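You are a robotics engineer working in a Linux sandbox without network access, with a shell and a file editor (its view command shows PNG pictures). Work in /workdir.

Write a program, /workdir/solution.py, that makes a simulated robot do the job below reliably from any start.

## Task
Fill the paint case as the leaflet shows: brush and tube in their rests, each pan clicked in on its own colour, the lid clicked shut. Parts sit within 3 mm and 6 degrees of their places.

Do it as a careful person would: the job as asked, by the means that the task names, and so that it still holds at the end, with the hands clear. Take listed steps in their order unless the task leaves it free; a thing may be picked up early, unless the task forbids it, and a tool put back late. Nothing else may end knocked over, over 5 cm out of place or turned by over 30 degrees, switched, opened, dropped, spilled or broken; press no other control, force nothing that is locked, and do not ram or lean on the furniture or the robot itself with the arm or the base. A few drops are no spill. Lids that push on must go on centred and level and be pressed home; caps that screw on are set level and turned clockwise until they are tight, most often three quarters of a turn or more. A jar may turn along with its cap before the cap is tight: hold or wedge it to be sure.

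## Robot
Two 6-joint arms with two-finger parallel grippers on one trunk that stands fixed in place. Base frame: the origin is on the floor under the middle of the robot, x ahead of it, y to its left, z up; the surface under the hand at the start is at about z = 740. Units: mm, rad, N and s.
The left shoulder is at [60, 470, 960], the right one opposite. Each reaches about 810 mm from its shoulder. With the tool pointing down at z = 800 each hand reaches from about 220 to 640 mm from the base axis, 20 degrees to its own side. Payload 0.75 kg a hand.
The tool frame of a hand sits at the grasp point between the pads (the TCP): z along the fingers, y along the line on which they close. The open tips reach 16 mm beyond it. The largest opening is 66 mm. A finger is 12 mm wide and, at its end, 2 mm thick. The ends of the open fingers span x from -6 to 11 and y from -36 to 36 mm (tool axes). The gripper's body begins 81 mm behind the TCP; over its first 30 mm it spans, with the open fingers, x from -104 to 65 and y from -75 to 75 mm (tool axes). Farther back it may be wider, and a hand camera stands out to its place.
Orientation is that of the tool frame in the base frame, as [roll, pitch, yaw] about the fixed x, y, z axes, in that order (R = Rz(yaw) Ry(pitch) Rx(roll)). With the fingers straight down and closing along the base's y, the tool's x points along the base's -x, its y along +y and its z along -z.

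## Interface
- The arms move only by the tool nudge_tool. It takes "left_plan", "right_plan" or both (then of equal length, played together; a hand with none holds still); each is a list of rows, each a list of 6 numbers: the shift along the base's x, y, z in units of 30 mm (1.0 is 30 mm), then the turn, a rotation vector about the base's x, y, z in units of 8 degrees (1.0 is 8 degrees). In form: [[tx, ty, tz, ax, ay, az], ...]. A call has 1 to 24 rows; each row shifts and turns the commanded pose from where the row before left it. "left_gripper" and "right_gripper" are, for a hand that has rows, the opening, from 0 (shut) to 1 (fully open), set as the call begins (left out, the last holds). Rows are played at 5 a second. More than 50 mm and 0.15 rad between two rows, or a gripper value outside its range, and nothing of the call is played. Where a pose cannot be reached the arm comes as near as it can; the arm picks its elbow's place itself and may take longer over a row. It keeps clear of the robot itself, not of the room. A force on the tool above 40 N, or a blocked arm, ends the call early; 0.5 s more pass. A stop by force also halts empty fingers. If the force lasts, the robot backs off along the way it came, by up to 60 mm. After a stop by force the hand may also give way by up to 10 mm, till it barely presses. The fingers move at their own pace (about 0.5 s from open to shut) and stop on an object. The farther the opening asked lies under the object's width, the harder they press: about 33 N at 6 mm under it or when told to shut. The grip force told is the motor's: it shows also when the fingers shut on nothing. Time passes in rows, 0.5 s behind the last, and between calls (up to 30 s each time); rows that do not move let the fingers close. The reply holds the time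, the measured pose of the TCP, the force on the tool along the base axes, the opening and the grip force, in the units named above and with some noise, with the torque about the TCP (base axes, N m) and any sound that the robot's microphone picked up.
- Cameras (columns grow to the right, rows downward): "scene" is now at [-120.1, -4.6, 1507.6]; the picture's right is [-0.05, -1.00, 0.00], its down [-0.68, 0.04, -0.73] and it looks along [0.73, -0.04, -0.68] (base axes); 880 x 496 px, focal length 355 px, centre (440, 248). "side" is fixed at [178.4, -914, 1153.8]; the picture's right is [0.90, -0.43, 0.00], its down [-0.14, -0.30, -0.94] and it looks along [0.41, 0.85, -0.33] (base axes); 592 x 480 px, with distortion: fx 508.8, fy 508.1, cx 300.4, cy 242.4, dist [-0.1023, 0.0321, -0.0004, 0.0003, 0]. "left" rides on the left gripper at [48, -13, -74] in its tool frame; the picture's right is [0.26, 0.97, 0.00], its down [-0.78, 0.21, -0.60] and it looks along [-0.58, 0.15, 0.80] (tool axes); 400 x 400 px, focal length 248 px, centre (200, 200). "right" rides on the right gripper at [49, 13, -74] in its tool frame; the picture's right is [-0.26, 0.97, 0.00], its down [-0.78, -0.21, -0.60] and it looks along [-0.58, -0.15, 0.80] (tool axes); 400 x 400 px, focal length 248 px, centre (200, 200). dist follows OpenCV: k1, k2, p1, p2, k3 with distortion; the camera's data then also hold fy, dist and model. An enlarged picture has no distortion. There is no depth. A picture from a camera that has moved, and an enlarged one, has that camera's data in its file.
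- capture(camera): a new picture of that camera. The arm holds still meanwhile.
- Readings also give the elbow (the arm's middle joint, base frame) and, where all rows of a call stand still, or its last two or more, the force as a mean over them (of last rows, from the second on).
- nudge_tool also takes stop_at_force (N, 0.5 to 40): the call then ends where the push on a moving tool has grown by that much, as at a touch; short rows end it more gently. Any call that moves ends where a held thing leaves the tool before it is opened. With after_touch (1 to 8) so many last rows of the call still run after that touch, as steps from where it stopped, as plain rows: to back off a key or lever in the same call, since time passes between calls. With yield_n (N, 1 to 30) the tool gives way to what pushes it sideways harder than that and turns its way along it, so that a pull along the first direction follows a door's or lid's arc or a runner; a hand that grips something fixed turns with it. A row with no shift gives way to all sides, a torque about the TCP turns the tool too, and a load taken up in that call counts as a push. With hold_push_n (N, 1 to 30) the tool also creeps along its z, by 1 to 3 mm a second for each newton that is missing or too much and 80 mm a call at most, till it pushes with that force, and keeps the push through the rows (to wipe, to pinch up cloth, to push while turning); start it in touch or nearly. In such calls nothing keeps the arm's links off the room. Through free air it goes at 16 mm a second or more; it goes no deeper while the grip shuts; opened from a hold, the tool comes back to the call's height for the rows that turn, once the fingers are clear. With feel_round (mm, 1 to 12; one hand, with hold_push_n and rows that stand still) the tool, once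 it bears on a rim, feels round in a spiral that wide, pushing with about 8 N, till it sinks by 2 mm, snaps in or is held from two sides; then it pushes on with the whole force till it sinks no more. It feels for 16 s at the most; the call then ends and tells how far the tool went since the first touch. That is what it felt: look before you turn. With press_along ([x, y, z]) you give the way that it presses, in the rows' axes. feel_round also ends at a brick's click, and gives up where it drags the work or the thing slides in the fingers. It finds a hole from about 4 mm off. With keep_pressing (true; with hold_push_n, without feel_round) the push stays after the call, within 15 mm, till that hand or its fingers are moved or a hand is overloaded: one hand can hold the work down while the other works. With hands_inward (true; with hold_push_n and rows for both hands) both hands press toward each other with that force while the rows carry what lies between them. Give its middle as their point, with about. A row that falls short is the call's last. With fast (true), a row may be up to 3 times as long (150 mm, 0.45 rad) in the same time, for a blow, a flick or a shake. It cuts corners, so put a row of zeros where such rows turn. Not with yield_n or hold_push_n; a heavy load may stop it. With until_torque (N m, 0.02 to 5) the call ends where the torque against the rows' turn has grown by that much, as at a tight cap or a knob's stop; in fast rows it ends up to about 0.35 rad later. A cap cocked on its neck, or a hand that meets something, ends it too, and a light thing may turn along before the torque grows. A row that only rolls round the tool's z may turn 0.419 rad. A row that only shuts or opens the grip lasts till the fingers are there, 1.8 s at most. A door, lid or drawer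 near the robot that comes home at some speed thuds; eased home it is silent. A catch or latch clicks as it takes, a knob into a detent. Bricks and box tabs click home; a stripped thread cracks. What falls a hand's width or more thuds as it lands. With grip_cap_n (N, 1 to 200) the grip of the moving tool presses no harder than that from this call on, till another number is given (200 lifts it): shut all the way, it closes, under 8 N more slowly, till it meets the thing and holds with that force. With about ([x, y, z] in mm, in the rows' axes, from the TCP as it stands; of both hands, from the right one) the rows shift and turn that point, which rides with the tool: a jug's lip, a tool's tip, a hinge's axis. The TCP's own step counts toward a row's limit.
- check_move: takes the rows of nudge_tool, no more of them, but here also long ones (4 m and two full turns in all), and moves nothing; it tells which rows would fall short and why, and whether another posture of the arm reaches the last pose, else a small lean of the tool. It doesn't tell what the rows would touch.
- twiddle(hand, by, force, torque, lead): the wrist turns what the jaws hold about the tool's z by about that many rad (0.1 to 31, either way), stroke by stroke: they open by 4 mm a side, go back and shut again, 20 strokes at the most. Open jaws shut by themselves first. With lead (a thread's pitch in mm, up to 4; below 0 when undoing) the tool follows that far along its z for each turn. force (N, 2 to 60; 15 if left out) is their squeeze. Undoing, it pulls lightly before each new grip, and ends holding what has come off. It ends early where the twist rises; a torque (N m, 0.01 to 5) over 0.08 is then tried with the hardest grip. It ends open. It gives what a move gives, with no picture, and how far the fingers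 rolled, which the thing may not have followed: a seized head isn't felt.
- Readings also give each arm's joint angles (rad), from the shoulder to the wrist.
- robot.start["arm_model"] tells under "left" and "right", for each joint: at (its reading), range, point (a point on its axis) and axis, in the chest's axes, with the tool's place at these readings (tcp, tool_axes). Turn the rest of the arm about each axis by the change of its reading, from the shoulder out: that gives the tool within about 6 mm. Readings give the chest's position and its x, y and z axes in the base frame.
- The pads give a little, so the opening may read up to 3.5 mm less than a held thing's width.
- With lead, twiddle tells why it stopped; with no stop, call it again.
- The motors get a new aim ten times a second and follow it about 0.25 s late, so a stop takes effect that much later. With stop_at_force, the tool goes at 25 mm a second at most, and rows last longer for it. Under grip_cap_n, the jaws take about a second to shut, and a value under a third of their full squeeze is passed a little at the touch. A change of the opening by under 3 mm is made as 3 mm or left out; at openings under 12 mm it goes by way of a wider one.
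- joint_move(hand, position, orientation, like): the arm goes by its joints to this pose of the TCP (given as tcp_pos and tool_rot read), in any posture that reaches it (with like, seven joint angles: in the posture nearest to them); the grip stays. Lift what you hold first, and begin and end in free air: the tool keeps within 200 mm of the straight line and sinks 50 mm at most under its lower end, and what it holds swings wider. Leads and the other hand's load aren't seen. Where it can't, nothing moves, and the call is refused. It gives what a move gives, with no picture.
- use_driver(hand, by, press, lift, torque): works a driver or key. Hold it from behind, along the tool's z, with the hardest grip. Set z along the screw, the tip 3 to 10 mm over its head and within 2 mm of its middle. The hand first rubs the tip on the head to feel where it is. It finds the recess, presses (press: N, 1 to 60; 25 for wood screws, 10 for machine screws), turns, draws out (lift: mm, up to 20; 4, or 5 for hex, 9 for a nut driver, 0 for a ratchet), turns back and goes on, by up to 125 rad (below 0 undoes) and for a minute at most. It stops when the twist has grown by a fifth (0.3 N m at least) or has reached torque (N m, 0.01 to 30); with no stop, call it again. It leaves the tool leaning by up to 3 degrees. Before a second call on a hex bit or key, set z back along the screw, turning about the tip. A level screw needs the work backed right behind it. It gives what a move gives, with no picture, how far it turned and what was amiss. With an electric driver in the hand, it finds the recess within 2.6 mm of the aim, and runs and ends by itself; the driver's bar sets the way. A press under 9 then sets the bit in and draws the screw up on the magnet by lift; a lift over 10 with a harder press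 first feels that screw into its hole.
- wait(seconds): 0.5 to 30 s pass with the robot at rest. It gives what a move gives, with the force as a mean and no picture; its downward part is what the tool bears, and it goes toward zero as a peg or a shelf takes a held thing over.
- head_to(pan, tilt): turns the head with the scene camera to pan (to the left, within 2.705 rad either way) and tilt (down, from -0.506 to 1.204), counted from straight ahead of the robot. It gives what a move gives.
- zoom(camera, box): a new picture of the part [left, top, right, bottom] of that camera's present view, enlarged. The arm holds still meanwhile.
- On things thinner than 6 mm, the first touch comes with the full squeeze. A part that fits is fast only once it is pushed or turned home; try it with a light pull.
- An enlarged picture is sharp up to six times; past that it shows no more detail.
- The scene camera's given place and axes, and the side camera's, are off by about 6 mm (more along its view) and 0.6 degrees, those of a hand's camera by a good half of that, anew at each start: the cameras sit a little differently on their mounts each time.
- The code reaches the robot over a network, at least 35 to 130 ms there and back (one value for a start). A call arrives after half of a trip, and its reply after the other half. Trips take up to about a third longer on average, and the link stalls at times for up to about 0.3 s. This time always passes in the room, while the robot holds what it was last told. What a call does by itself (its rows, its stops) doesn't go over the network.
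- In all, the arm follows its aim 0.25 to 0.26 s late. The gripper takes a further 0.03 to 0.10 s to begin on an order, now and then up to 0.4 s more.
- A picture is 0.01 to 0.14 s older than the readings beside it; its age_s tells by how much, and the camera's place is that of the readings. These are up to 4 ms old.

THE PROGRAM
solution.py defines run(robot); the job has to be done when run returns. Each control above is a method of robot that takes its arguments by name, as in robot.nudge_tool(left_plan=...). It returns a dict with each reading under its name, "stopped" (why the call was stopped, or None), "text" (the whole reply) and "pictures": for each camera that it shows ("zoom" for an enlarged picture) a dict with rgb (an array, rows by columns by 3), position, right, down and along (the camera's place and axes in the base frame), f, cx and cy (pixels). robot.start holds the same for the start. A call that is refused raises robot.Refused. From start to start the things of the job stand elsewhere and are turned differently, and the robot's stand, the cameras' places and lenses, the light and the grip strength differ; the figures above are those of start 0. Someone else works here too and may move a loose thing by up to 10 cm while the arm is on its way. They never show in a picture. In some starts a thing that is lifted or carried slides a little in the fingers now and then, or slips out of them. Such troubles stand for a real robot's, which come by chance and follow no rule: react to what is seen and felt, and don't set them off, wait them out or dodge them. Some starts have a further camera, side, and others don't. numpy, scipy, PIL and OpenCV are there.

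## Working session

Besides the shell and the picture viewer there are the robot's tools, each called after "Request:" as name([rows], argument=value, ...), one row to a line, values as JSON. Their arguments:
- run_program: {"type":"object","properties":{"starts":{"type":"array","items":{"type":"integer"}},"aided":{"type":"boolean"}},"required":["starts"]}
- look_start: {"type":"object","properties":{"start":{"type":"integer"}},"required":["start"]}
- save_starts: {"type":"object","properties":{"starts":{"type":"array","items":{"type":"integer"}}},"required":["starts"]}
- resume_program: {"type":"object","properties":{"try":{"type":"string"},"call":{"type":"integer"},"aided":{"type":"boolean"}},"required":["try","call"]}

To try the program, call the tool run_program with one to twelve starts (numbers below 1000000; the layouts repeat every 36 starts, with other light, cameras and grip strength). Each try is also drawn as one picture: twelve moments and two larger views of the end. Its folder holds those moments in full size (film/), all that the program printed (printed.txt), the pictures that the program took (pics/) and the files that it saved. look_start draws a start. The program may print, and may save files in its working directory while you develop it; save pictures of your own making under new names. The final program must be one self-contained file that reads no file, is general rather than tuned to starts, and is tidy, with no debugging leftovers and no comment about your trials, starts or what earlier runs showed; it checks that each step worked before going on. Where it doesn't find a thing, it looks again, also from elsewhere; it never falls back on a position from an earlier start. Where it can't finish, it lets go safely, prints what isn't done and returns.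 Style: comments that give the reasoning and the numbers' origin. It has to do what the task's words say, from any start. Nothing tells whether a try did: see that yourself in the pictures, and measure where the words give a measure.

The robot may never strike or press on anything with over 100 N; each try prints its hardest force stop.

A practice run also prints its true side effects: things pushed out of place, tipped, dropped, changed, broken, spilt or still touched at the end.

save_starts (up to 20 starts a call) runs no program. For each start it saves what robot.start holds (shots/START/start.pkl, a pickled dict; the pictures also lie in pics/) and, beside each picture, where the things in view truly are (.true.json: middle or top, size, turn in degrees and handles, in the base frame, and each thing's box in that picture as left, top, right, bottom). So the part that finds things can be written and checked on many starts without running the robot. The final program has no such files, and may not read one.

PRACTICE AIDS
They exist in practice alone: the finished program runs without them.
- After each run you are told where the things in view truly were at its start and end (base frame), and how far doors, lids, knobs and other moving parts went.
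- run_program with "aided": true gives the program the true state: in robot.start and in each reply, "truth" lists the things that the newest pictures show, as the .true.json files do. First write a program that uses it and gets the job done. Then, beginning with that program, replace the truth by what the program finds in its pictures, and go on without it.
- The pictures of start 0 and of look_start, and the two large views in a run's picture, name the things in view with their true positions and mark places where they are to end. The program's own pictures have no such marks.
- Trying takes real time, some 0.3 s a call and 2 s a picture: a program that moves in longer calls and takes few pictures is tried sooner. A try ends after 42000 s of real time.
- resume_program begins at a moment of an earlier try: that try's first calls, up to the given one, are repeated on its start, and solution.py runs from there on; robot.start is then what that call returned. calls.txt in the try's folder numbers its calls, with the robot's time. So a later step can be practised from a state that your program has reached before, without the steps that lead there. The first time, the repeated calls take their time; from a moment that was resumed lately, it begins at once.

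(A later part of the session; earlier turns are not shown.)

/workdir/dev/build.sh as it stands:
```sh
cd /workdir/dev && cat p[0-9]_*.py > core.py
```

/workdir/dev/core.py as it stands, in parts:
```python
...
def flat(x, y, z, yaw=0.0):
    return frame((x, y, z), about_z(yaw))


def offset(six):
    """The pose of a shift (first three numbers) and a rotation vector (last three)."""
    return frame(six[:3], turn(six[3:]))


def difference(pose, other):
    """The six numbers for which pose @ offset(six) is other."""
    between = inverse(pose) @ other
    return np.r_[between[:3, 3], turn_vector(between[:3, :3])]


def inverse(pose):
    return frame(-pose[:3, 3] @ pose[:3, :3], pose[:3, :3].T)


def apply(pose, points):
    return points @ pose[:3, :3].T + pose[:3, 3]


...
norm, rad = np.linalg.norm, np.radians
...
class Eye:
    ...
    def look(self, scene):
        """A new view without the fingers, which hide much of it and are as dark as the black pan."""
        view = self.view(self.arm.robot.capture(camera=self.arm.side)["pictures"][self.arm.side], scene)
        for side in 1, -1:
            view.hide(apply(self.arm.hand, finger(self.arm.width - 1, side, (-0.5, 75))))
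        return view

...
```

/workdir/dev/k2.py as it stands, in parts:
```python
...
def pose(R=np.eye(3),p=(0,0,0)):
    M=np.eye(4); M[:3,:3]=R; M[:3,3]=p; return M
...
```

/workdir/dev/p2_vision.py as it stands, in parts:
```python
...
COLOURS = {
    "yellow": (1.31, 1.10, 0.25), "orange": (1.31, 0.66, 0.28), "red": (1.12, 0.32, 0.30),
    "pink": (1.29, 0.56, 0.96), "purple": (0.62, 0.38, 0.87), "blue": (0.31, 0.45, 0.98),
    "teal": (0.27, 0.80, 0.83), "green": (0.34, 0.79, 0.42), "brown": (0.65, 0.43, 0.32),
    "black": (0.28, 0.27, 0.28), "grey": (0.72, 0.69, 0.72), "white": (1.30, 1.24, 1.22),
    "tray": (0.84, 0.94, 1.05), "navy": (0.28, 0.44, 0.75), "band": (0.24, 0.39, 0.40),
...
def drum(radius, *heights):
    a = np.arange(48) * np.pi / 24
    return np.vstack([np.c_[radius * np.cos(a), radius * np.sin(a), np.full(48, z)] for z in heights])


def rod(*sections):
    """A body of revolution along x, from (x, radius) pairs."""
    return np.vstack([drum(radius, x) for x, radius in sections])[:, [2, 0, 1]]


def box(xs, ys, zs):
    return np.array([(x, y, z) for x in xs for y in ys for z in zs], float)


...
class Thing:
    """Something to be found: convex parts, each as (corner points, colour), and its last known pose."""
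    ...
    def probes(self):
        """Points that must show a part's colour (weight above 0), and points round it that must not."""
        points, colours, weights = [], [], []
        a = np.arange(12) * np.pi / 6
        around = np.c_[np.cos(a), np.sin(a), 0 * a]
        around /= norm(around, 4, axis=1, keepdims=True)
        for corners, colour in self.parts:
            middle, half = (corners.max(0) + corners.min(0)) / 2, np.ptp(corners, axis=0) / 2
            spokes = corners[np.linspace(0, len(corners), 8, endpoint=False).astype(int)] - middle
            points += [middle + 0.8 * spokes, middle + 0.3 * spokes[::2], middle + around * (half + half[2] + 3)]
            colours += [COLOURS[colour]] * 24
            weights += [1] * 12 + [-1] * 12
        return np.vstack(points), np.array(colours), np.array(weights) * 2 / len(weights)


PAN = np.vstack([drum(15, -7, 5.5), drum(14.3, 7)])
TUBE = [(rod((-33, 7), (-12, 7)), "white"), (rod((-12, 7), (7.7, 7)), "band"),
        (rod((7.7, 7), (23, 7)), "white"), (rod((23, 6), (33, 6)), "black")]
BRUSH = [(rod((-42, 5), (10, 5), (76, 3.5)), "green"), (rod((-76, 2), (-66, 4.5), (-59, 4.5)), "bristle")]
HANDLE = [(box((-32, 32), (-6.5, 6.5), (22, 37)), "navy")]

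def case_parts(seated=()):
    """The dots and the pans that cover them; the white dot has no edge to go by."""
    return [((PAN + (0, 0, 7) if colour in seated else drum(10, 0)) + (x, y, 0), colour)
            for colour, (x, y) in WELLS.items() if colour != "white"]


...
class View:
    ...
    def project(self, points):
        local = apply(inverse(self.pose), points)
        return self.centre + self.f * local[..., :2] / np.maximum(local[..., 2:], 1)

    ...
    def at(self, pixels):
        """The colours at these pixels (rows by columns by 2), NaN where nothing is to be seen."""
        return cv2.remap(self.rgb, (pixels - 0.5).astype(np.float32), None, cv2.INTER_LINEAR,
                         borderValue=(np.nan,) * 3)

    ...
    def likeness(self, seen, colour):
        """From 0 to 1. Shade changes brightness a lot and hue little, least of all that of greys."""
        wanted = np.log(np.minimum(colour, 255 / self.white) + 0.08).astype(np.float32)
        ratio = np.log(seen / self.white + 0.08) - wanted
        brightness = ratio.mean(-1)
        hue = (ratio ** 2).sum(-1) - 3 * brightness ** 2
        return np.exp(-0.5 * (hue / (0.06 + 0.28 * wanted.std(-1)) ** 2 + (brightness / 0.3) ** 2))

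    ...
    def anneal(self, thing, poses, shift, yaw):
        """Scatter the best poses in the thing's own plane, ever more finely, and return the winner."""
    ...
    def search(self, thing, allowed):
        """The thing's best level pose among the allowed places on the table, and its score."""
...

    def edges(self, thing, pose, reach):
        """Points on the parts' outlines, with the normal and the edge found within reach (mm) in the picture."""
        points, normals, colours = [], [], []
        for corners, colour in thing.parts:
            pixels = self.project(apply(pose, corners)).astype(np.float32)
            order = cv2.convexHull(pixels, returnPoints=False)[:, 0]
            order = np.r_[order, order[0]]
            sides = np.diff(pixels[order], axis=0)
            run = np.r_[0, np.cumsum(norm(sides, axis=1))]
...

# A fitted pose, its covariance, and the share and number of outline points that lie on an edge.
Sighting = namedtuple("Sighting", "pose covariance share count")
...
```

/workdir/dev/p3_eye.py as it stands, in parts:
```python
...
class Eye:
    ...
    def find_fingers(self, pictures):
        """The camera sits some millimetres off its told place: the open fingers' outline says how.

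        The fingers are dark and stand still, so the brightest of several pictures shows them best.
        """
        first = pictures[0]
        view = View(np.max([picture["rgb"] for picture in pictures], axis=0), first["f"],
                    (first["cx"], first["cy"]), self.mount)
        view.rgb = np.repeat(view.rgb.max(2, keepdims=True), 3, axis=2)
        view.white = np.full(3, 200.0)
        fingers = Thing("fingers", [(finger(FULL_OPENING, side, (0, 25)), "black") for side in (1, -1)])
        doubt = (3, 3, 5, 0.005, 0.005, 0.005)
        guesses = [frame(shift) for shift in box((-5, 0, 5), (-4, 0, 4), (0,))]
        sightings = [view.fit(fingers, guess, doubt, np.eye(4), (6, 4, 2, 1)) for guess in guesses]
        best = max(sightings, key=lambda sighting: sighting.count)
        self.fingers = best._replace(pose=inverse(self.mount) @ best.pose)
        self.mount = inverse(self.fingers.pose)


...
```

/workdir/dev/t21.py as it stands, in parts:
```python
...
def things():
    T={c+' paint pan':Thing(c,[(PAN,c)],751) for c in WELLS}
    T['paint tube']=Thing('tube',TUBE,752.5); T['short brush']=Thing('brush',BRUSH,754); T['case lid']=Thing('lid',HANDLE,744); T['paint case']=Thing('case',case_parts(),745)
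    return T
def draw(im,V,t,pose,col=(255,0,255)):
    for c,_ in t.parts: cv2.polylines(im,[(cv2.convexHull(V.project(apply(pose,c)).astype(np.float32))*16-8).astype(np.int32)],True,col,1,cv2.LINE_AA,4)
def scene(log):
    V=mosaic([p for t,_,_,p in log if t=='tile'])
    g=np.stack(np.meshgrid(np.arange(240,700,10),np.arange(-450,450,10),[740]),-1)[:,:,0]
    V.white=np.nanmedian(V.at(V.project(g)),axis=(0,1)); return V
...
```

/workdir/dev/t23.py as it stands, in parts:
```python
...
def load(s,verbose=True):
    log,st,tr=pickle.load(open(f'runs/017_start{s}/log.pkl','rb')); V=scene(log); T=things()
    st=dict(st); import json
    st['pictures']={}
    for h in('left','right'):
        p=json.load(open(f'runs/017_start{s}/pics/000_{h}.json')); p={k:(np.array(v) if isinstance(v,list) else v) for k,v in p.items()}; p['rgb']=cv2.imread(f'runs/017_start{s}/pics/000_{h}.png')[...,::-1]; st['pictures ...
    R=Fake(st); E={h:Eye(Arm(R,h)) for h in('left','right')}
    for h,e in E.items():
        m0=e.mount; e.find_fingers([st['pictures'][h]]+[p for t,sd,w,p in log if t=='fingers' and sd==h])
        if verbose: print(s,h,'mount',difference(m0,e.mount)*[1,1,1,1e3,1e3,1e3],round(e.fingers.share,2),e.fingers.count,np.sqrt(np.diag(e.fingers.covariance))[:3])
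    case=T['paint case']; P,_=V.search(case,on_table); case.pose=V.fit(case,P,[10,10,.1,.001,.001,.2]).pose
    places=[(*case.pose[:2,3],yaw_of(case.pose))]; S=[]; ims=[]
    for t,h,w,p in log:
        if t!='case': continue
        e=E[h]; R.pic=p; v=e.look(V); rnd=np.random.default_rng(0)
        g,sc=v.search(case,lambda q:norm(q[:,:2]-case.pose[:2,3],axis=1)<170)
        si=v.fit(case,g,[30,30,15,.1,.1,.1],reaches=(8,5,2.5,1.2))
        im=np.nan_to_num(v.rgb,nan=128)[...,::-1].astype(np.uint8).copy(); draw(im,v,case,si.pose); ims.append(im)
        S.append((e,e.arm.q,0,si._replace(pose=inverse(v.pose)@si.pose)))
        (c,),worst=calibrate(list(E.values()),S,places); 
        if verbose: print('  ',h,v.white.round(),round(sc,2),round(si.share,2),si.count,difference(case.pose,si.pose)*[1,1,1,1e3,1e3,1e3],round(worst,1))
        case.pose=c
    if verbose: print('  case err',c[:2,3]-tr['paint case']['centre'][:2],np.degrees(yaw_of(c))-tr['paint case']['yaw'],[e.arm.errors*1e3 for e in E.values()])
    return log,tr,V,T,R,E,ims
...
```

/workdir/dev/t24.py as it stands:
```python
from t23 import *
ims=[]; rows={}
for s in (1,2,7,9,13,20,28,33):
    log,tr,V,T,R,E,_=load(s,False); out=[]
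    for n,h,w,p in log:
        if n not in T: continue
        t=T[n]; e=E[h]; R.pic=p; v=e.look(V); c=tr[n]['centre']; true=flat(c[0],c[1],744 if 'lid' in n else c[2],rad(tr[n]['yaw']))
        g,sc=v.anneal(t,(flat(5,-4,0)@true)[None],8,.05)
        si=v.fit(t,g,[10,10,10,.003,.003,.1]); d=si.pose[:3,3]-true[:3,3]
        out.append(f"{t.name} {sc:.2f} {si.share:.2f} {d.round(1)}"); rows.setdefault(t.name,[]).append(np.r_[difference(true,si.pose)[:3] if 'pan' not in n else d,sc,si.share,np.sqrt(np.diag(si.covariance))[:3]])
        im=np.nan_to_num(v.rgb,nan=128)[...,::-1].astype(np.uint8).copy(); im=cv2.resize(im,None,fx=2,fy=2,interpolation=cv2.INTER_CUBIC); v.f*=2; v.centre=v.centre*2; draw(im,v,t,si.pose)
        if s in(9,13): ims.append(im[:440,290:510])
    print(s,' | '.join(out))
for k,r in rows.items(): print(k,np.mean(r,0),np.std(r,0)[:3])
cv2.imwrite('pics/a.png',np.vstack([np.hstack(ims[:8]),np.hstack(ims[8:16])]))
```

View /workdir/pics/a.png

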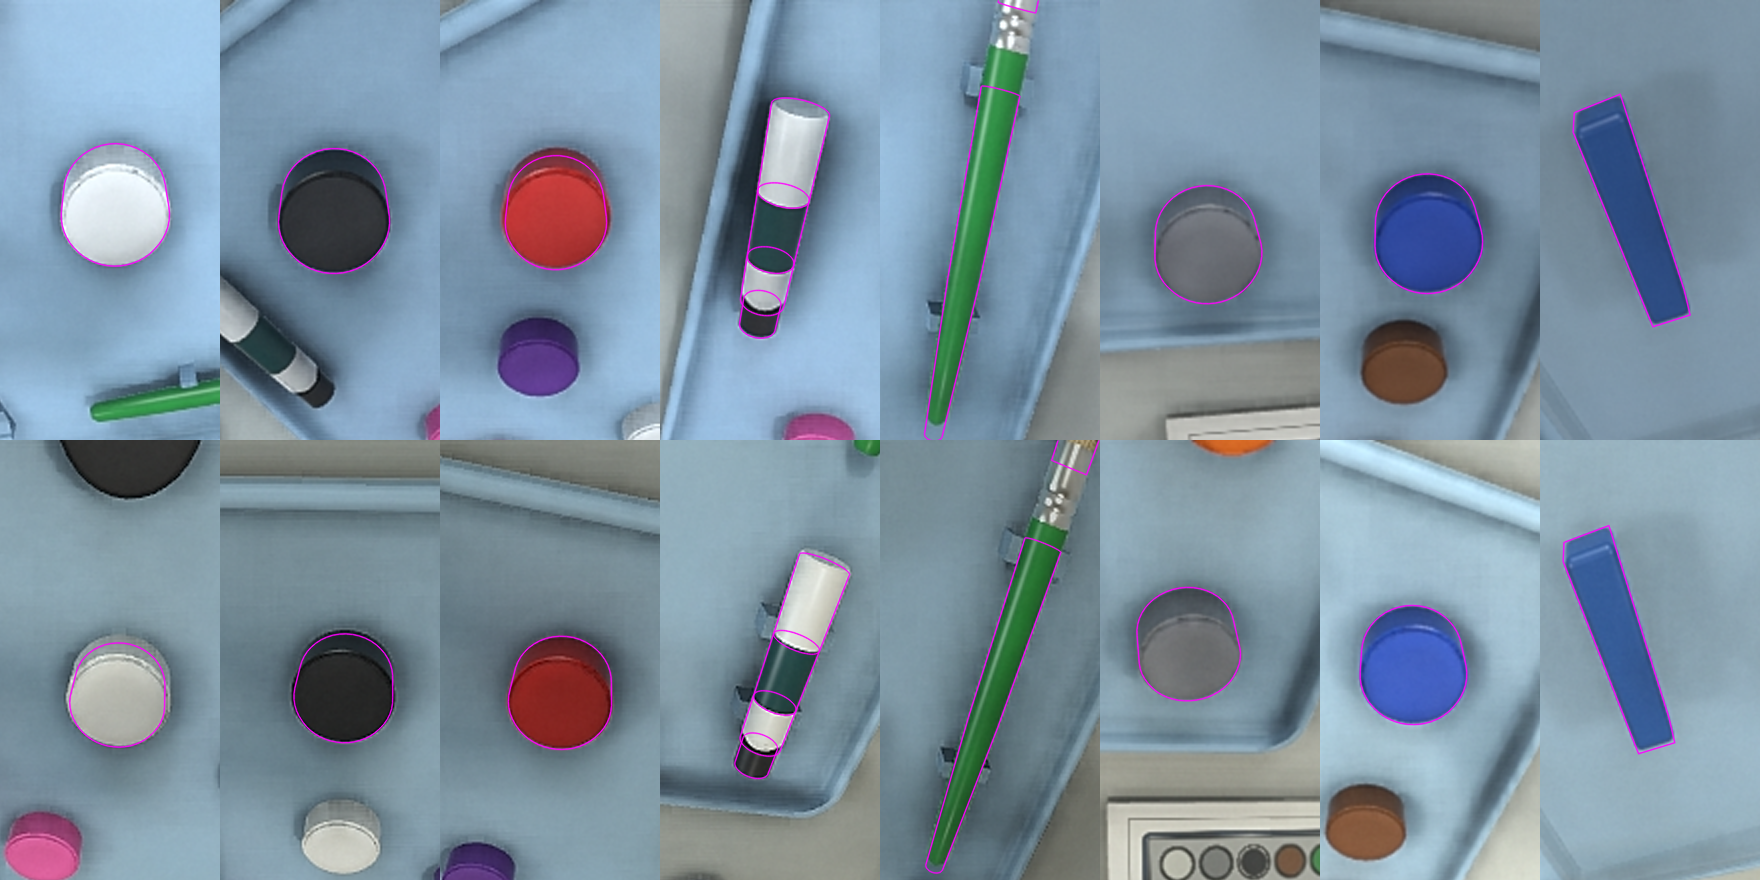

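```bash
cd /workdir && python - <<'E'
p='dev/p2_vision.py'; s=open(p).read()
a=s.index('    def edges(self'); b=s.index('# A fitted pose, its covariance')
s=s[:a]+'''    def outline(self, thing, pose):
        """Points along each part's outline, with their normals in the picture and the part's colour."""
        points, normals, colours = [], [], []
        for corners, colour in thing.parts:
            pixels = self.project(apply(pose, corners)).astype(np.float32)
            order = cv2.convexHull(pixels, returnPoints=False)[:, 0]
            order = np.r_[order, order[0]]
            sides = np.diff(pixels[order], axis=0)
            run = np.r_[0, np.cumsum(norm(sides, axis=1))]
            marks = np.linspace(0, run[-1], int(np.clip(run[-1] / 4, 16, 160)), endpoint=False)
            side = sides[np.searchsorted(run, marks, "right") - 1]
            points.append(np.column_stack([np.interp(marks, run, axis) for axis in corners[order].T]))
            normals.append(side[:, ::-1] * (1, -1) / norm(side, axis=1, keepdims=True))
            colours += [COLOURS[colour]] * len(marks)
        return np.vstack(points), np.vstack(normals), np.array(colours)

    def edges(self, pixels, normals, colours, reach):
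        """The edges along each normal: where they lie, and their merit (0 to 1, NaN if out of sight).

        An edge is a peak of change in linear light. It has merit if it stands out from the grain
        (about 4 % of the light) and has the part's colour on its inner side.
        """
        steps = np.arange(-int(2 * reach) - 4, int(2 * reach) + 5) / 2
        profiles = self.at(pixels[:, None] + steps[:, None] * normals[:, None])
        light = (profiles / 255) ** 2.2
        steep = norm(light[:, 4:-2] + light[:, 5:-1] - light[:, 2:-4] - light[:, 1:-5], axis=2)
        before, top, after = steep[:, :-2], steep[:, 1:-1], steep[:, 2:]
        contrast = top / (light[:, 4:-4].sum(2) + 0.1)
        merit = contrast ** 2 / (contrast ** 2 + 0.12 ** 2) * ((top >= before) & (top > after))
        merit *= self.likeness(profiles[:, :-8], colours[:, None]) ** 0.4
        between = (after - before) / np.maximum(2 * top - before - after, 1e-6) / 4
        return steps[4:-4] + np.clip(np.nan_to_num(between), -0.25, 0.25), merit

    def fit(self, thing, pose, doubt, expected=None, reach=5):
        """Fit the outline, starting at a pose that is less than reach (mm) off.

        doubt says how far each of the six numbers may be from the expected pose. Each point is
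        drawn to all the edges near it, and what counts as near shrinks step by step.
        """
        expected = pose if expected is None else expected
        change, prior = difference(expected, pose), 1 / np.square(doubt)
        start = np.clip(0.5 * reach * self.f / norm(pose[:3, 3] - self.pose[:3, 3]), 1, 12)
        for width in np.geomspace(start, 0.6, 5):
            points, normals, colours = self.outline(thing, expected @ offset(change))

            def across(six):
                return (self.project(apply(expected @ offset(six), points)) * normals).sum(1)

            where, merit = self.edges(self.project(apply(expected @ offset(change), points)),
                                      normals, colours, 2.5 * width + 1)
            shown = ~np.isnan(merit[:, merit.shape[1] // 2])
            slopes = np.array([across(change + 1e-4 * step) - across(change) for step in np.eye(6)]).T * 1e4
            moved = np.zeros(6)
            for _ in range(4):
                gaps = where - (slopes @ moved)[:, None]
                pulls = np.nan_to_num(merit) * np.exp(-0.5 * (gaps / width) ** 2)
                support = pulls.sum(1)
                pulls /= support[:, None] + 0.15
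                # Neighbouring points err alike, so each counts as if it were a pixel off.
                covariance = np.linalg.inv(slopes.T * pulls.sum(1) @ slopes + np.diag(prior))
                moved += covariance @ (slopes.T @ (pulls * gaps).sum(1) - prior * (change + moved))
            change = change + moved
        good = (support > 0.2).sum()
        return Sighting(expected @ offset(change), covariance, good / max(shown.sum(), 1), good)


'''+s[b:]
s=s.replace('''            points += [middle + 0.8 * spokes, middle + 0.3 * spokes[::2], middle + around * (half + half[2] + 3)]''','''            points += [middle + spokes * np.maximum(0.8, 1 - 3 / (half + 1e-9)), middle + 0.3 * spokes[::2],
                       middle + around * (half + half[2] + 3)]''')
s=s.replace('''PAN = np.vstack([drum(15, -7, 5.5), drum(14.3, 7)])
''','''PAN_TOP = drum(14.6, 6.6)
PAN_BODY = np.vstack([drum(15, -7, 5.5), PAN_TOP])
''')
s=s.replace('''HANDLE = [(box((-32, 32), (-6.5, 6.5), (22, 37)), "navy")]''','''HANDLE = [(np.vstack([box(*(np.outer((32, 6.5, 7.5) - cut, (-1, 1)))) for cut in 1 - np.eye(3)]) + (0, 0, 29.5),
           "navy")]''')
s=s.replace('''((PAN + (0, 0, 7) if''','''((PAN_TOP + (0, 0, 7) if''')
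open(p,'w').write(s)
p='dev/p3_eye.py'; s=open(p).read()
s=s.replace("np.eye(4), (6, 4, 2, 1))","np.eye(4), 6)")
open(p,'w').write(s)
E
sed -i 's/\[(PAN,c)\]/[(PAN_TOP,c),(PAN_BODY,c)]/' dev/t21.py; sed -i 's/,reaches=(8,5,2.5,1.2)/,reach=8/' dev/t23.py
sh dev/build.sh; python dev/t23.py 7; python dev/t24.py
```

```text
7 left mount [ 3.21 -2.23  4.64  1.36  1.35 -5.3 ] 0.62 79 [0.1  0.07 0.17]
7 right mount [ 4.76  3.49  4.75  0.9  -1.45  5.88] 0.64 81 [0.1  0.07 0.17]
   left [147. 149. 149.] 0.63 0.99 155 [-14.7    1.25   1.25 -17.73  30.26 -31.72] 0.1
   left [153. 155. 155.] 0.53 0.98 162 [ 0.3  -0.39 -0.26 -3.11  2.12  0.06] 0.3
   left [154. 157. 158.] 0.69 1.0 178 [ 0.37  0.29 -0.53 -2.68 -1.1   0.05] 0.5
   left [154. 157. 157.] 0.62 1.0 161 [ 0.49  0.18 -0.01  2.08  1.57  0.08] 0.6
   right [154. 169. 177.] 0.66 0.99 145 [-7.04 -7.06  1.23 -4.53 14.   21.02] 0.6
   right [146. 160. 167.] 0.64 1.0 159 [-0.33  2.85 -0.05  1.47  3.03 -6.81] 0.7
   right [151. 165. 173.] 0.68 1.0 145 [ 0.03  0.03  0.37  7.74  2.81 -1.12] 0.7
   right [141. 155. 163.] 0.8 1.0 189 [-0.06 -0.13 -0.11  4.23  2.42 -1.08] 0.7
  case err [-1.89 -0.77] -0.26871132017532773 [array([-7.3 ,  0.12,  0.44, 27.24,  5.69, 22.32]), array([ -3.27,   3.67,  -9.93,   5.98,  22.66, -26.24])]
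1 white 0.93 0.90 [-3.7 -0.1 -2.6] | black 0.89 0.89 [-3.6  0.6 -2.3] | red 0.91 0.95 [-3.8  0.5 -3. ] | tube 0.70 0.70 [-4.4  0.7 -1.3] | brush 0.53 0.91 [-2.5 -0.5 -6.2] | grey 0.89 0.93 [ 1.8  4.  -1.3] | blue 0.91 0.97 [-5.2  1.5 -4.9] | lid 0.95 1.00 [-6.2  0.5 -1.7]
2 white 0.91 0.81 [ 1.   8.  -2.4] | black 0.83 0.67 [ 1.6  6.3 -3.3] | red 0.94 0.86 [-0.3  7.3 -4.7] | tube 0.70 0.74 [ 1.3  9.8 -2.6] | brush 0.49 0.97 [-0.6 10.2 -4.8] | grey 0.88 0.90 [ 8.3 10.2 -3. ] | blue 0.95 1.00 [10.4  8.5 -4. ] | lid 0.98 1.00 [10.6  9.4 -1.8]
7 white 0.78 0.89 [-0.1 -1.4 -3.3] | black 0.71 0.91 [ 0.1 -2.  -2.7] | red 0.75 0.84 [ 0.9 -1.4 -3. ] | tube 0.64 0.72 [-2.2 -1.  -0.9] | brush 0.49 0.94 [ 0.5 -3.  -2.2] | grey 0.87 0.96 [-1.4  0.  -0.5] | blue 0.95 0.96 [ 0.3  1.2 -4. ] | lid 0.98 1.00 [ 4.   0.  -7.5]
9 white 0.90 0.95 [-1.1 -0.9 -4.4] | black 0.84 0.79 [-0.1 -0.9 -4.4] | red 0.94 0.86 [ 0.1 -0.7 -4.6] | tube 0.71 0.77 [-2.4 -0.7 -2.1] | brush 0.51 0.93 [-0.5 -1.2 -4.6] | grey 0.90 0.94 [-4.5  0.2 -0.7] | blue 0.94 1.00 [-3.2  0.5 -2.9] | lid 0.95 1.00 [-5.2  0.6 -0.2]
13 white 0.91 0.96 [ 3.8 -3.1 -2.6] | black 0.77 0.94 [ 3.7 -2.1 -1.6] | red 0.82 0.92 [ 3.  -2.6 -1.9] | tube 0.77 0.71 [ 2.8 -4.1 -0.9] | brush 0.57 0.92 [ 4.6 -4.9 -3.9] | grey 0.89 0.87 [ 2.6 -2.2 -5.6] | blue 0.92 0.94 [-0.3 -1.1 -2.5] | lid 0.95 1.00 [-0.1 -2.1 -2.1]
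20 white 0.92 0.66 [ 1.8  0.5 -0.1] | black 0.86 0.70 [ 2.9  1.5 -1.6] | red 0.95 0.83 [ 3.8  0.3 -3. ] | tube 0.74 0.65 [ 1.4 -1.5 -1.1] | brush 0.48 0.93 [ 2.8 -3.7  0.8] | grey 0.90 0.92 [-2.5 -1.7 -1.1] | blue 0.95 0.99 [-1.6  0.9 -2.6] | lid 0.97 1.00 [-4.9 -1.6  1.3]
28 white 0.93 0.77 [ 8.1  2.  -6. ] | black 0.81 0.64 [ 5.6  2.4 -2.4] | red 0.85 0.81 [ 6.5  2.6 -3.6] | tube 0.70 0.58 [ 9.2 -0.3 -8.5] | brush 0.48 0.87 [ 6.5  2.9 -4.6] | grey 0.90 0.81 [ 9.1  3.4 -3.1] | blue 0.96 0.95 [ 9.3  2.8 -3.6] | lid 0.97 1.00 [ 7.8  2.8 -0.4]
33 white 0.93 0.91 [-3.5 -5.1 -1.5] | black 0.81 0.75 [-3.  -4.  -3.5] | red 0.92 0.82 [-1.9 -4.3 -3.7] | tube 0.67 0.69 [-3.4 -4.9 -0.2] | brush 0.54 0.99 [-2.8 -6.6 -2.3] | grey 0.86 0.93 [-6.5 -5.2 -1.9] | blue 0.94 0.99 [-6.4 -1.9 -3.6] | lid 0.98 1.00 [-1.9 -3.6 -8.7]
white [ 0.79 -0.   -2.85  0.9   0.86  0.28  0.27  0.65] [3.66 3.65 1.67]
black [ 0.89  0.23 -2.73  0.82  0.79  0.27  0.29  0.66] [2.99 3.   0.9 ]
red [ 1.03  0.21 -3.45  0.88  0.86  0.2   0.34  0.67] [3.08 3.3  0.86]
tube [-1.32  1.41 -2.2   0.7   0.69  0.34  0.19  0.7 ] [3.9  4.01 2.48]
brush [ 0.81  0.97 -3.48  0.51  0.93  0.24  0.39  1.19] [4.93 3.2  2.03]
grey [ 0.87  1.08 -2.15  0.89  0.91  0.24  0.37  0.66] [5.31 4.43 1.59]
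blue [ 0.41  1.55 -3.5   0.94  0.97  0.2   0.31  0.67] [5.86 2.96 0.74]
lid [ 0.63  1.27 -2.64  0.97  1.    0.41  0.14  0.9 ] [6.09 3.29 3.33]
```

```bash
cd /workdir && cat > dev/t25.py <<'E'
from t23 import *
D=[]
for s in (1,2,7,9,13,20,28,33):
    log,tr,V,T,R,E,_=load(s,False)
    for n,h,w,p in log:
        if n not in T: continue
        t=T[n]; e=E[h]; R.pic=p; v=e.look(V); c=tr[n]['centre']; true=flat(c[0],c[1],744 if 'lid' in n else c[2],rad(tr[n]['yaw']))
        g,sc=v.anneal(t,(flat(5,-4,0)@true)[None],8,.05)
        si=max((v.fit(t,g@flat(x,y,0),[10,10,1,.003,.003,.1]) for x,y in((0,0),(3,0),(-3,0),(0,3),(0,-3))),key=lambda s:s.count)
        D.append((s,n,t,v,true,si.pose))
pickle.dump(D,open('dev/close.pkl','wb'))
E
python dev/t25.py; cat > dev/t26.py <<'E'
from t23 import *
D=pickle.load(open('dev/close.pkl','rb'))
def ev(key,parts,label):
    o=[]
    for s,n,t,v,true,P in D:
        if key not in n: continue
        si=v.fit(Thing('',parts(t)),P,[10,10,10,.003,.003,.1],reach=2); o.append([si.pose[2,3]-true[2,3],si.share])
    print(label,np.mean(o,0).round(3),np.std(o,0)[0].round(2))
for r in(14,14.3,14.6): ev('pan',lambda t:[(drum(r,7),t.name)],f'top {r}')
for r in(14.7,15): ev('pan',lambda t:[(np.vstack([drum(r,-6.5,5.5),drum(14.3,7)]),t.name)],f'body {r}')
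ev('tube',lambda t:TUBE,'tube'); ev('brush',lambda t:BRUSH,'brush'); ev('lid',lambda t:HANDLE,'lid')
ims=[]
for s,n,t,v,true,P in D:
    if s==13 and('white' in n or 'red' in n or 'grey' in n):
        c=v.project(P[:3,3]).astype(int); ims.append(cv2.resize(v.rgb[c[1]-40:c[1]+40,c[0]-40:c[0]+40,::-1],None,fx=7,fy=7,interpolation=cv2.INTER_CUBIC))
# rectified rods
st=[]
for s,n,t,v,true,P in D:
    if s in(13,28,7) and('brush' in n):
        g=np.stack(np.meshgrid(np.arange(-84,84,.1),np.arange(-8,8,.1),[0]),-1)[:,:,0]; im=np.nan_to_num(v.at(v.project(apply(P,g))))[...,::-1].copy()
        for x in range(-80,81,10): im[:12,840+x*10]=255
        im[[30,130],::10]=(0,0,255); st.append(im)
cv2.imwrite('pics/a.png',np.vstack([np.hstack(ims)]+st).clip(0,255).astype(np.uint8))
E
python dev/t26.py
```

```text
top 14 [1.23 0.98] 3.35
top 14.3 [-1.07  0.98] 3.48
top 14.6 [-2.85  0.99] 3.77
body 14.7 [-0.3  0.9] 1.08
body 15 [-1.7  0.9] 1.1
tube [-1.28  0.7 ] 1.02
brush [-2.54  0.96] 1.53
lid [-0.51  0.99] 1.16
```

View /workdir/pics/a.png

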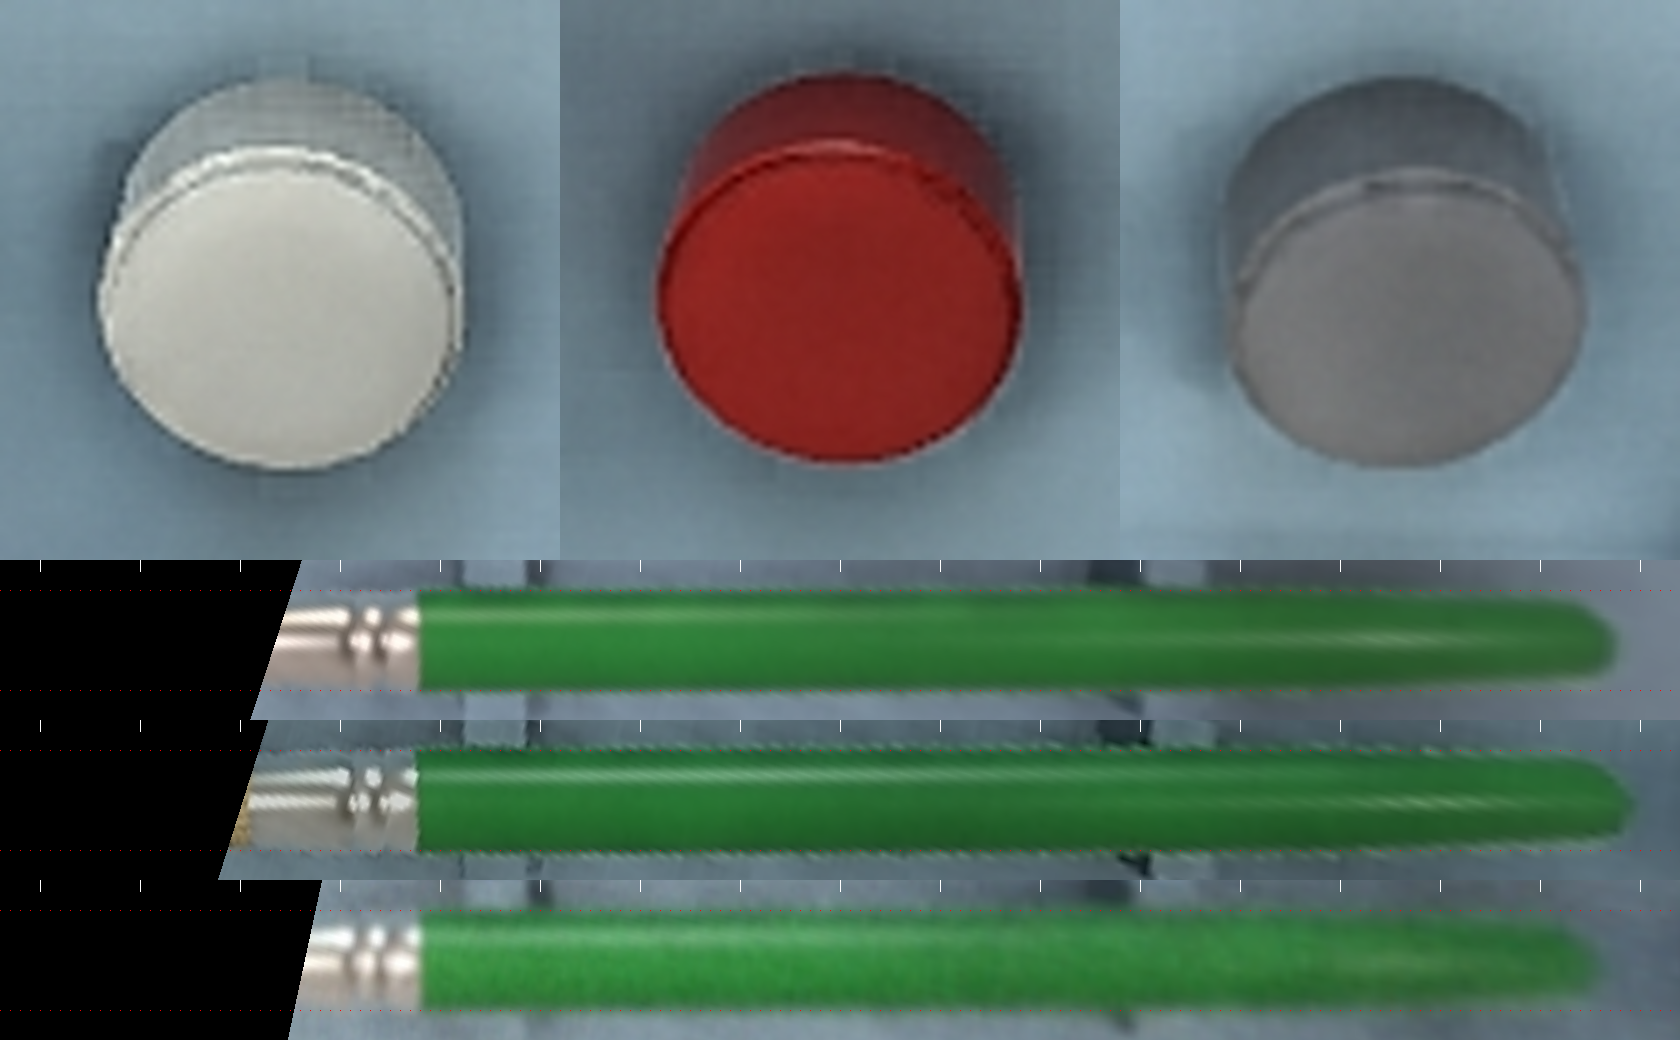

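```bash
cd /workdir && cat > dev/t26.py <<'E'
from t23 import *
D=pickle.load(open('dev/close.pkl','rb'))
def ev(key,parts,label,off=0):
    o=[]
    for s,n,t,v,true,P in D:
        if key not in n: continue
        si=v.fit(Thing('',parts(t)),P@flat(off,0,0),[10,10,10,.003,.003,.1],reach=2+off); o.append([si.pose[2,3]-true[2,3],si.share])
    print(label,np.mean(o,0).round(3),np.std(o,0)[0].round(2))
for rb in(14.8,14.95):
  B=np.vstack([drum(rb,-6.7,6),drum(14.1,7)])
  for nm,top in(('rim',drum(rb,5.8)),('cap',np.vstack([drum(rb,5.8),drum(14.1,7)])),('cake',drum(14.1,7))):
    for off in(0,2): ev('pan',lambda t:[(B,t.name),(top,t.name)],f'{rb} {nm} {off}',off)
ev('brush',lambda t:[(rod((-42,4.8),(0,4.95),(30,4.75),(55,4.1),(73,3.2),(76,1)),'green')],'brush')
for r in(6.85,7): ev('tube',lambda t:[(rod((-33, r), (-12, r)), "white"), (rod((-12, r), (7.7, r)), "band"),(rod((7.7, r), (23, r)), "white"), (rod((23, 6), (33, 6)), "black")],'tube')
st=[]
for s,n,t,v,true,P in D:
    if('tube' in n):
        im=cv2.resize(np.nan_to_num(v.rgb)[...,::-1].astype(np.uint8),None,fx=4,fy=4,interpolation=cv2.INTER_CUBIC); v.f*=4; v.centre=v.centre*4; draw(im,v,t,P); c=v.project(P[:3,3]).astype(int); st.append(im[max(c[1]-320,0):max(c[1]-320,0)+600,c[0]-110:c[0]+110])
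cv2.imwrite('pics/a.png',np.hstack(st))
E
python dev/t26.py
```

```text
14.8 rim 0 [-0.09  0.9 ] 1.05
14.8 rim 2 [-0.61  0.89] 1.78
14.8 cap 0 [-0.13  0.89] 1.05
14.8 cap 2 [-0.56  0.89] 1.58
14.8 cake 0 [-1.16  0.92] 1.12
14.8 cake 2 [-1.17  0.92] 1.11
14.95 rim 0 [-1.23  0.9 ] 1.03
14.95 rim 2 [-1.64  0.9 ] 1.79
14.95 cap 0 [-1.24  0.9 ] 1.04
14.95 cap 2 [-1.47  0.9 ] 1.48
14.95 cake 0 [-1.93  0.92] 1.12
14.95 cake 2 [-1.94  0.92] 1.13
brush [0.55 0.99] 1.61
tube [-0.71  0.71] 0.99
tube [-1.28  0.7 ] 1.02
```

View /workdir/pics/a.png

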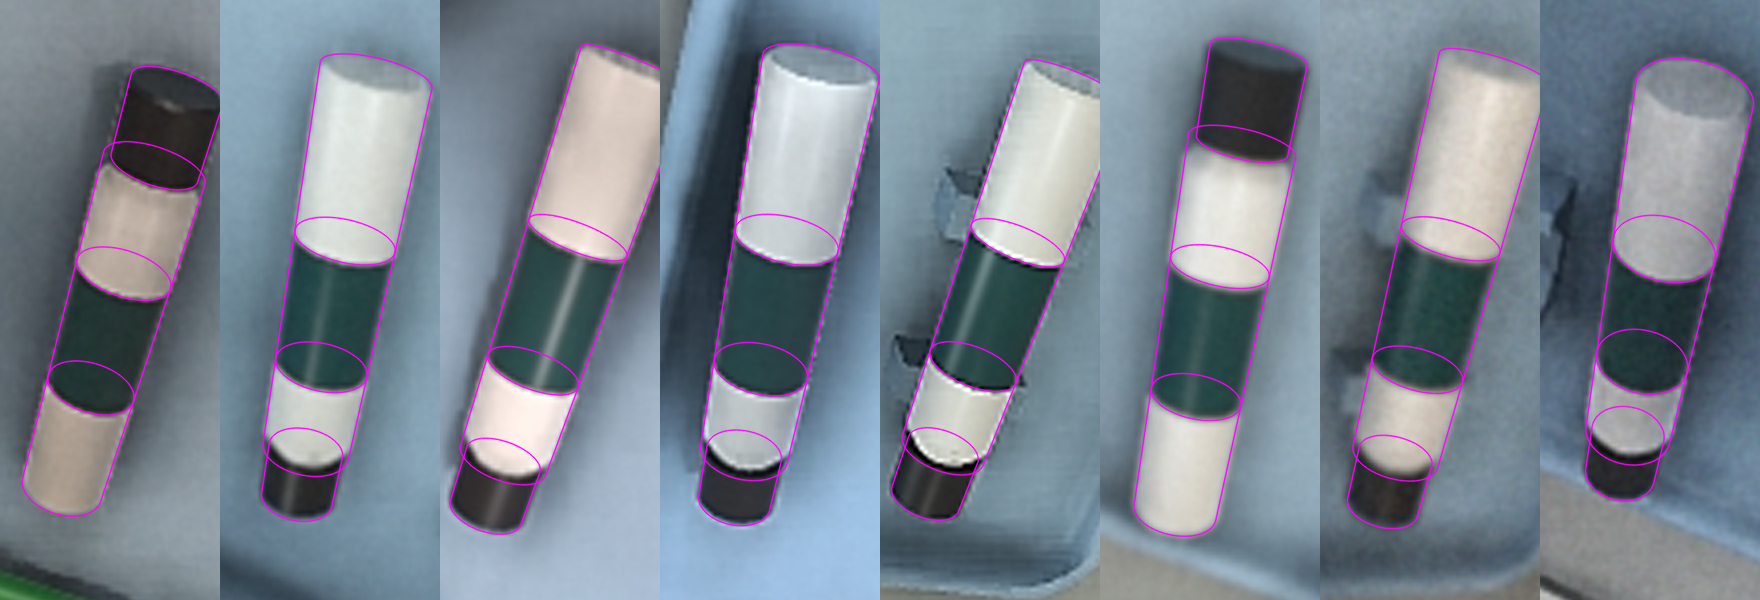

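```bash
cd /workdir && python - <<'E'
p='dev/p2_vision.py'; s=open(p).read()
s=s.replace('''PAN_TOP = drum(14.6, 6.6)
PAN_BODY = np.vstack([drum(15, -7, 5.5), PAN_TOP])
''','''PAN_TOP = drum(14, 7)
PAN_BODY = np.vstack([drum(14.75, -6.7, 6), PAN_TOP])
''')
a=s.index('TUBE = ['); b=s.index('HANDLE = ')
s=s[:a]+'''TUBE = [(rod((-33, 6.85), (-12, 6.85)), "white"), (rod((-12, 6.85), (7.7, 6.85)), "band"),
        (rod((7.7, 6.85), (20.5, 6.85), (23, 5.8)), "white"), (rod((23, 6), (33, 6)), "black")]
BRUSH = [(rod((-42, 4.8), (0, 5), (30, 4.8), (55, 4.1), (73, 3.2), (76, 1)), "green"),
         (rod((-76, 2), (-66, 4.5), (-59, 4.5)), "bristle")]
'''+s[b:]
open(p,'w').write(s)
E
sh dev/build.sh; cat > dev/t27.py <<'E'
from t21 import *
ims=[]
for s in (1,2,7,9,13,20,28,33):
    log,st,tr=pickle.load(open(f'runs/017_start{s}/log.pkl','rb')); V=scene(log); T=things()
    # true camera from the pans
    U=[];W=[]
    for n,t in T.items():
        if 'pan' in n and t.name not in('grey','white'):
            P,_=V.search(t,on_table); U.append(V.project(V.fit(t,P,[10,10,.1,.001,.001,.2]).pose[:3,3])); W.append(tr[n]['centre'])
    p0=V.pose
    def f(x): V.pose=p0@offset(x); return np.r_[(V.project(np.array(W))-U).ravel(),x/[10,10,20,.02,.02,.02]]
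    f(least_squares(f,np.zeros(6)).x)
    g=np.stack(np.meshgrid(np.arange(200,800.),np.arange(-650,650.),[752],indexing='ij'),-1)[:,:,0]; O=V.at(V.project(g)); r=O/V.white
    m=(np.nan_to_num(np.log(r[...,2]/r[...,0]))>.11).astype(np.uint8); m=cv2.morphologyEx(m,cv2.MORPH_OPEN,np.ones((7,7)))
    cs=sorted(cv2.findContours(m,0,1)[0],key=cv2.contourArea)[-2:]; out=[]
    for c in sorted(cs,key=lambda c:-c[...,0].mean()):
        (y,x),(w,h),a=cv2.minAreaRect(c)
        if a>45: w,h,a=h,w,a-90
        if a<-45: w,h,a=h,w,a+90
        P=flat(x+200,y-650,752,-rad(a)); out.append((P[:2,3].round(),round(h),round(w),round(-a,1)))
        if y>650: out.append(apply(inverse(P),np.array(tr['short brush']['centre'])).round(1)); out.append(tr['short brush']['yaw']+90)
        if s in(13,33):
            g=np.stack(np.meshgrid(np.arange(170,-170,-.5),np.arange(170,-170,-.5),[0],indexing='ij'),-1)[:,:,0]; im=np.nan_to_num(V.at(V.project(apply(P,g))))[...,::-1].copy()
            im[::20,::20]=255; im[340,::4]=im[::4,340]=(0,0,255); ims.append(im[:,:] if y>650 else im[:,:440])
    print(s,*out)
cv2.imwrite('pics/a.png',np.hstack(ims[:3]).astype(np.uint8))
E
python dev/t27.py
```

```text
1 (array([591., 348.]), 296, 281, -0.0) [109.   47.5   2. ] 0.0 (array([ 598., -235.]), 297, 281, 3.2)
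2 (array([521., 165.]), 296, 281, -2.4) [107.9  46.7   2. ] -2.0 (array([ 542., -439.]), 295, 283, 4.9)
7 (array([532., 349.]), 294, 281, 2.7) [108.5  46.9   2. ] 3.0 (array([ 533., -256.]), 295, 280, -5.5)
9 (array([523., 247.]), 295, 280, 1.9) [108.5  46.6   2. ] 2.0 (array([ 534., -374.]), 295, 281, -1.7)
13 (array([581., 358.]), 297, 283, -4.0) [109.2  48.    2. ] -4.0 (array([ 591., -269.]), 296, 280, -0.0)
20 (array([534., 200.]), 296, 281, 1.4) [107.9  47.    2. ] 1.0 (array([ 542., -418.]), 295, 282, -0.0)
28 (array([591., 298.]), 296, 281, -0.0) [109.   47.5   2. ] 0.0 (array([ 591., -319.]), 296, 280, -0.0)
33 (array([591., 199.]), 296, 280, -0.0) [109.  47.   2.] 0.0 (array([ 570., -409.]), 296, 283, 3.7)/workdir/dev/t27.py:14: RuntimeWarning: divide by zero encountered in log
  m=(np.nan_to_num(np.log(r[...,2]/r[...,0]))>.11).astype(np.uint8); m=cv2.morphologyEx(m,cv2.MORPH_OPEN,np.ones((7,7)))
/workdir/dev/t27.py:14: RuntimeWarning: invalid value encountered in divide
  m=(np.nan_to_num(np.log(r[...,2]/r[...,0]))>.11).astype(np.uint8); m=cv2.morphologyEx(m,cv2.MORPH_OPEN,np.ones((7,7)))
```

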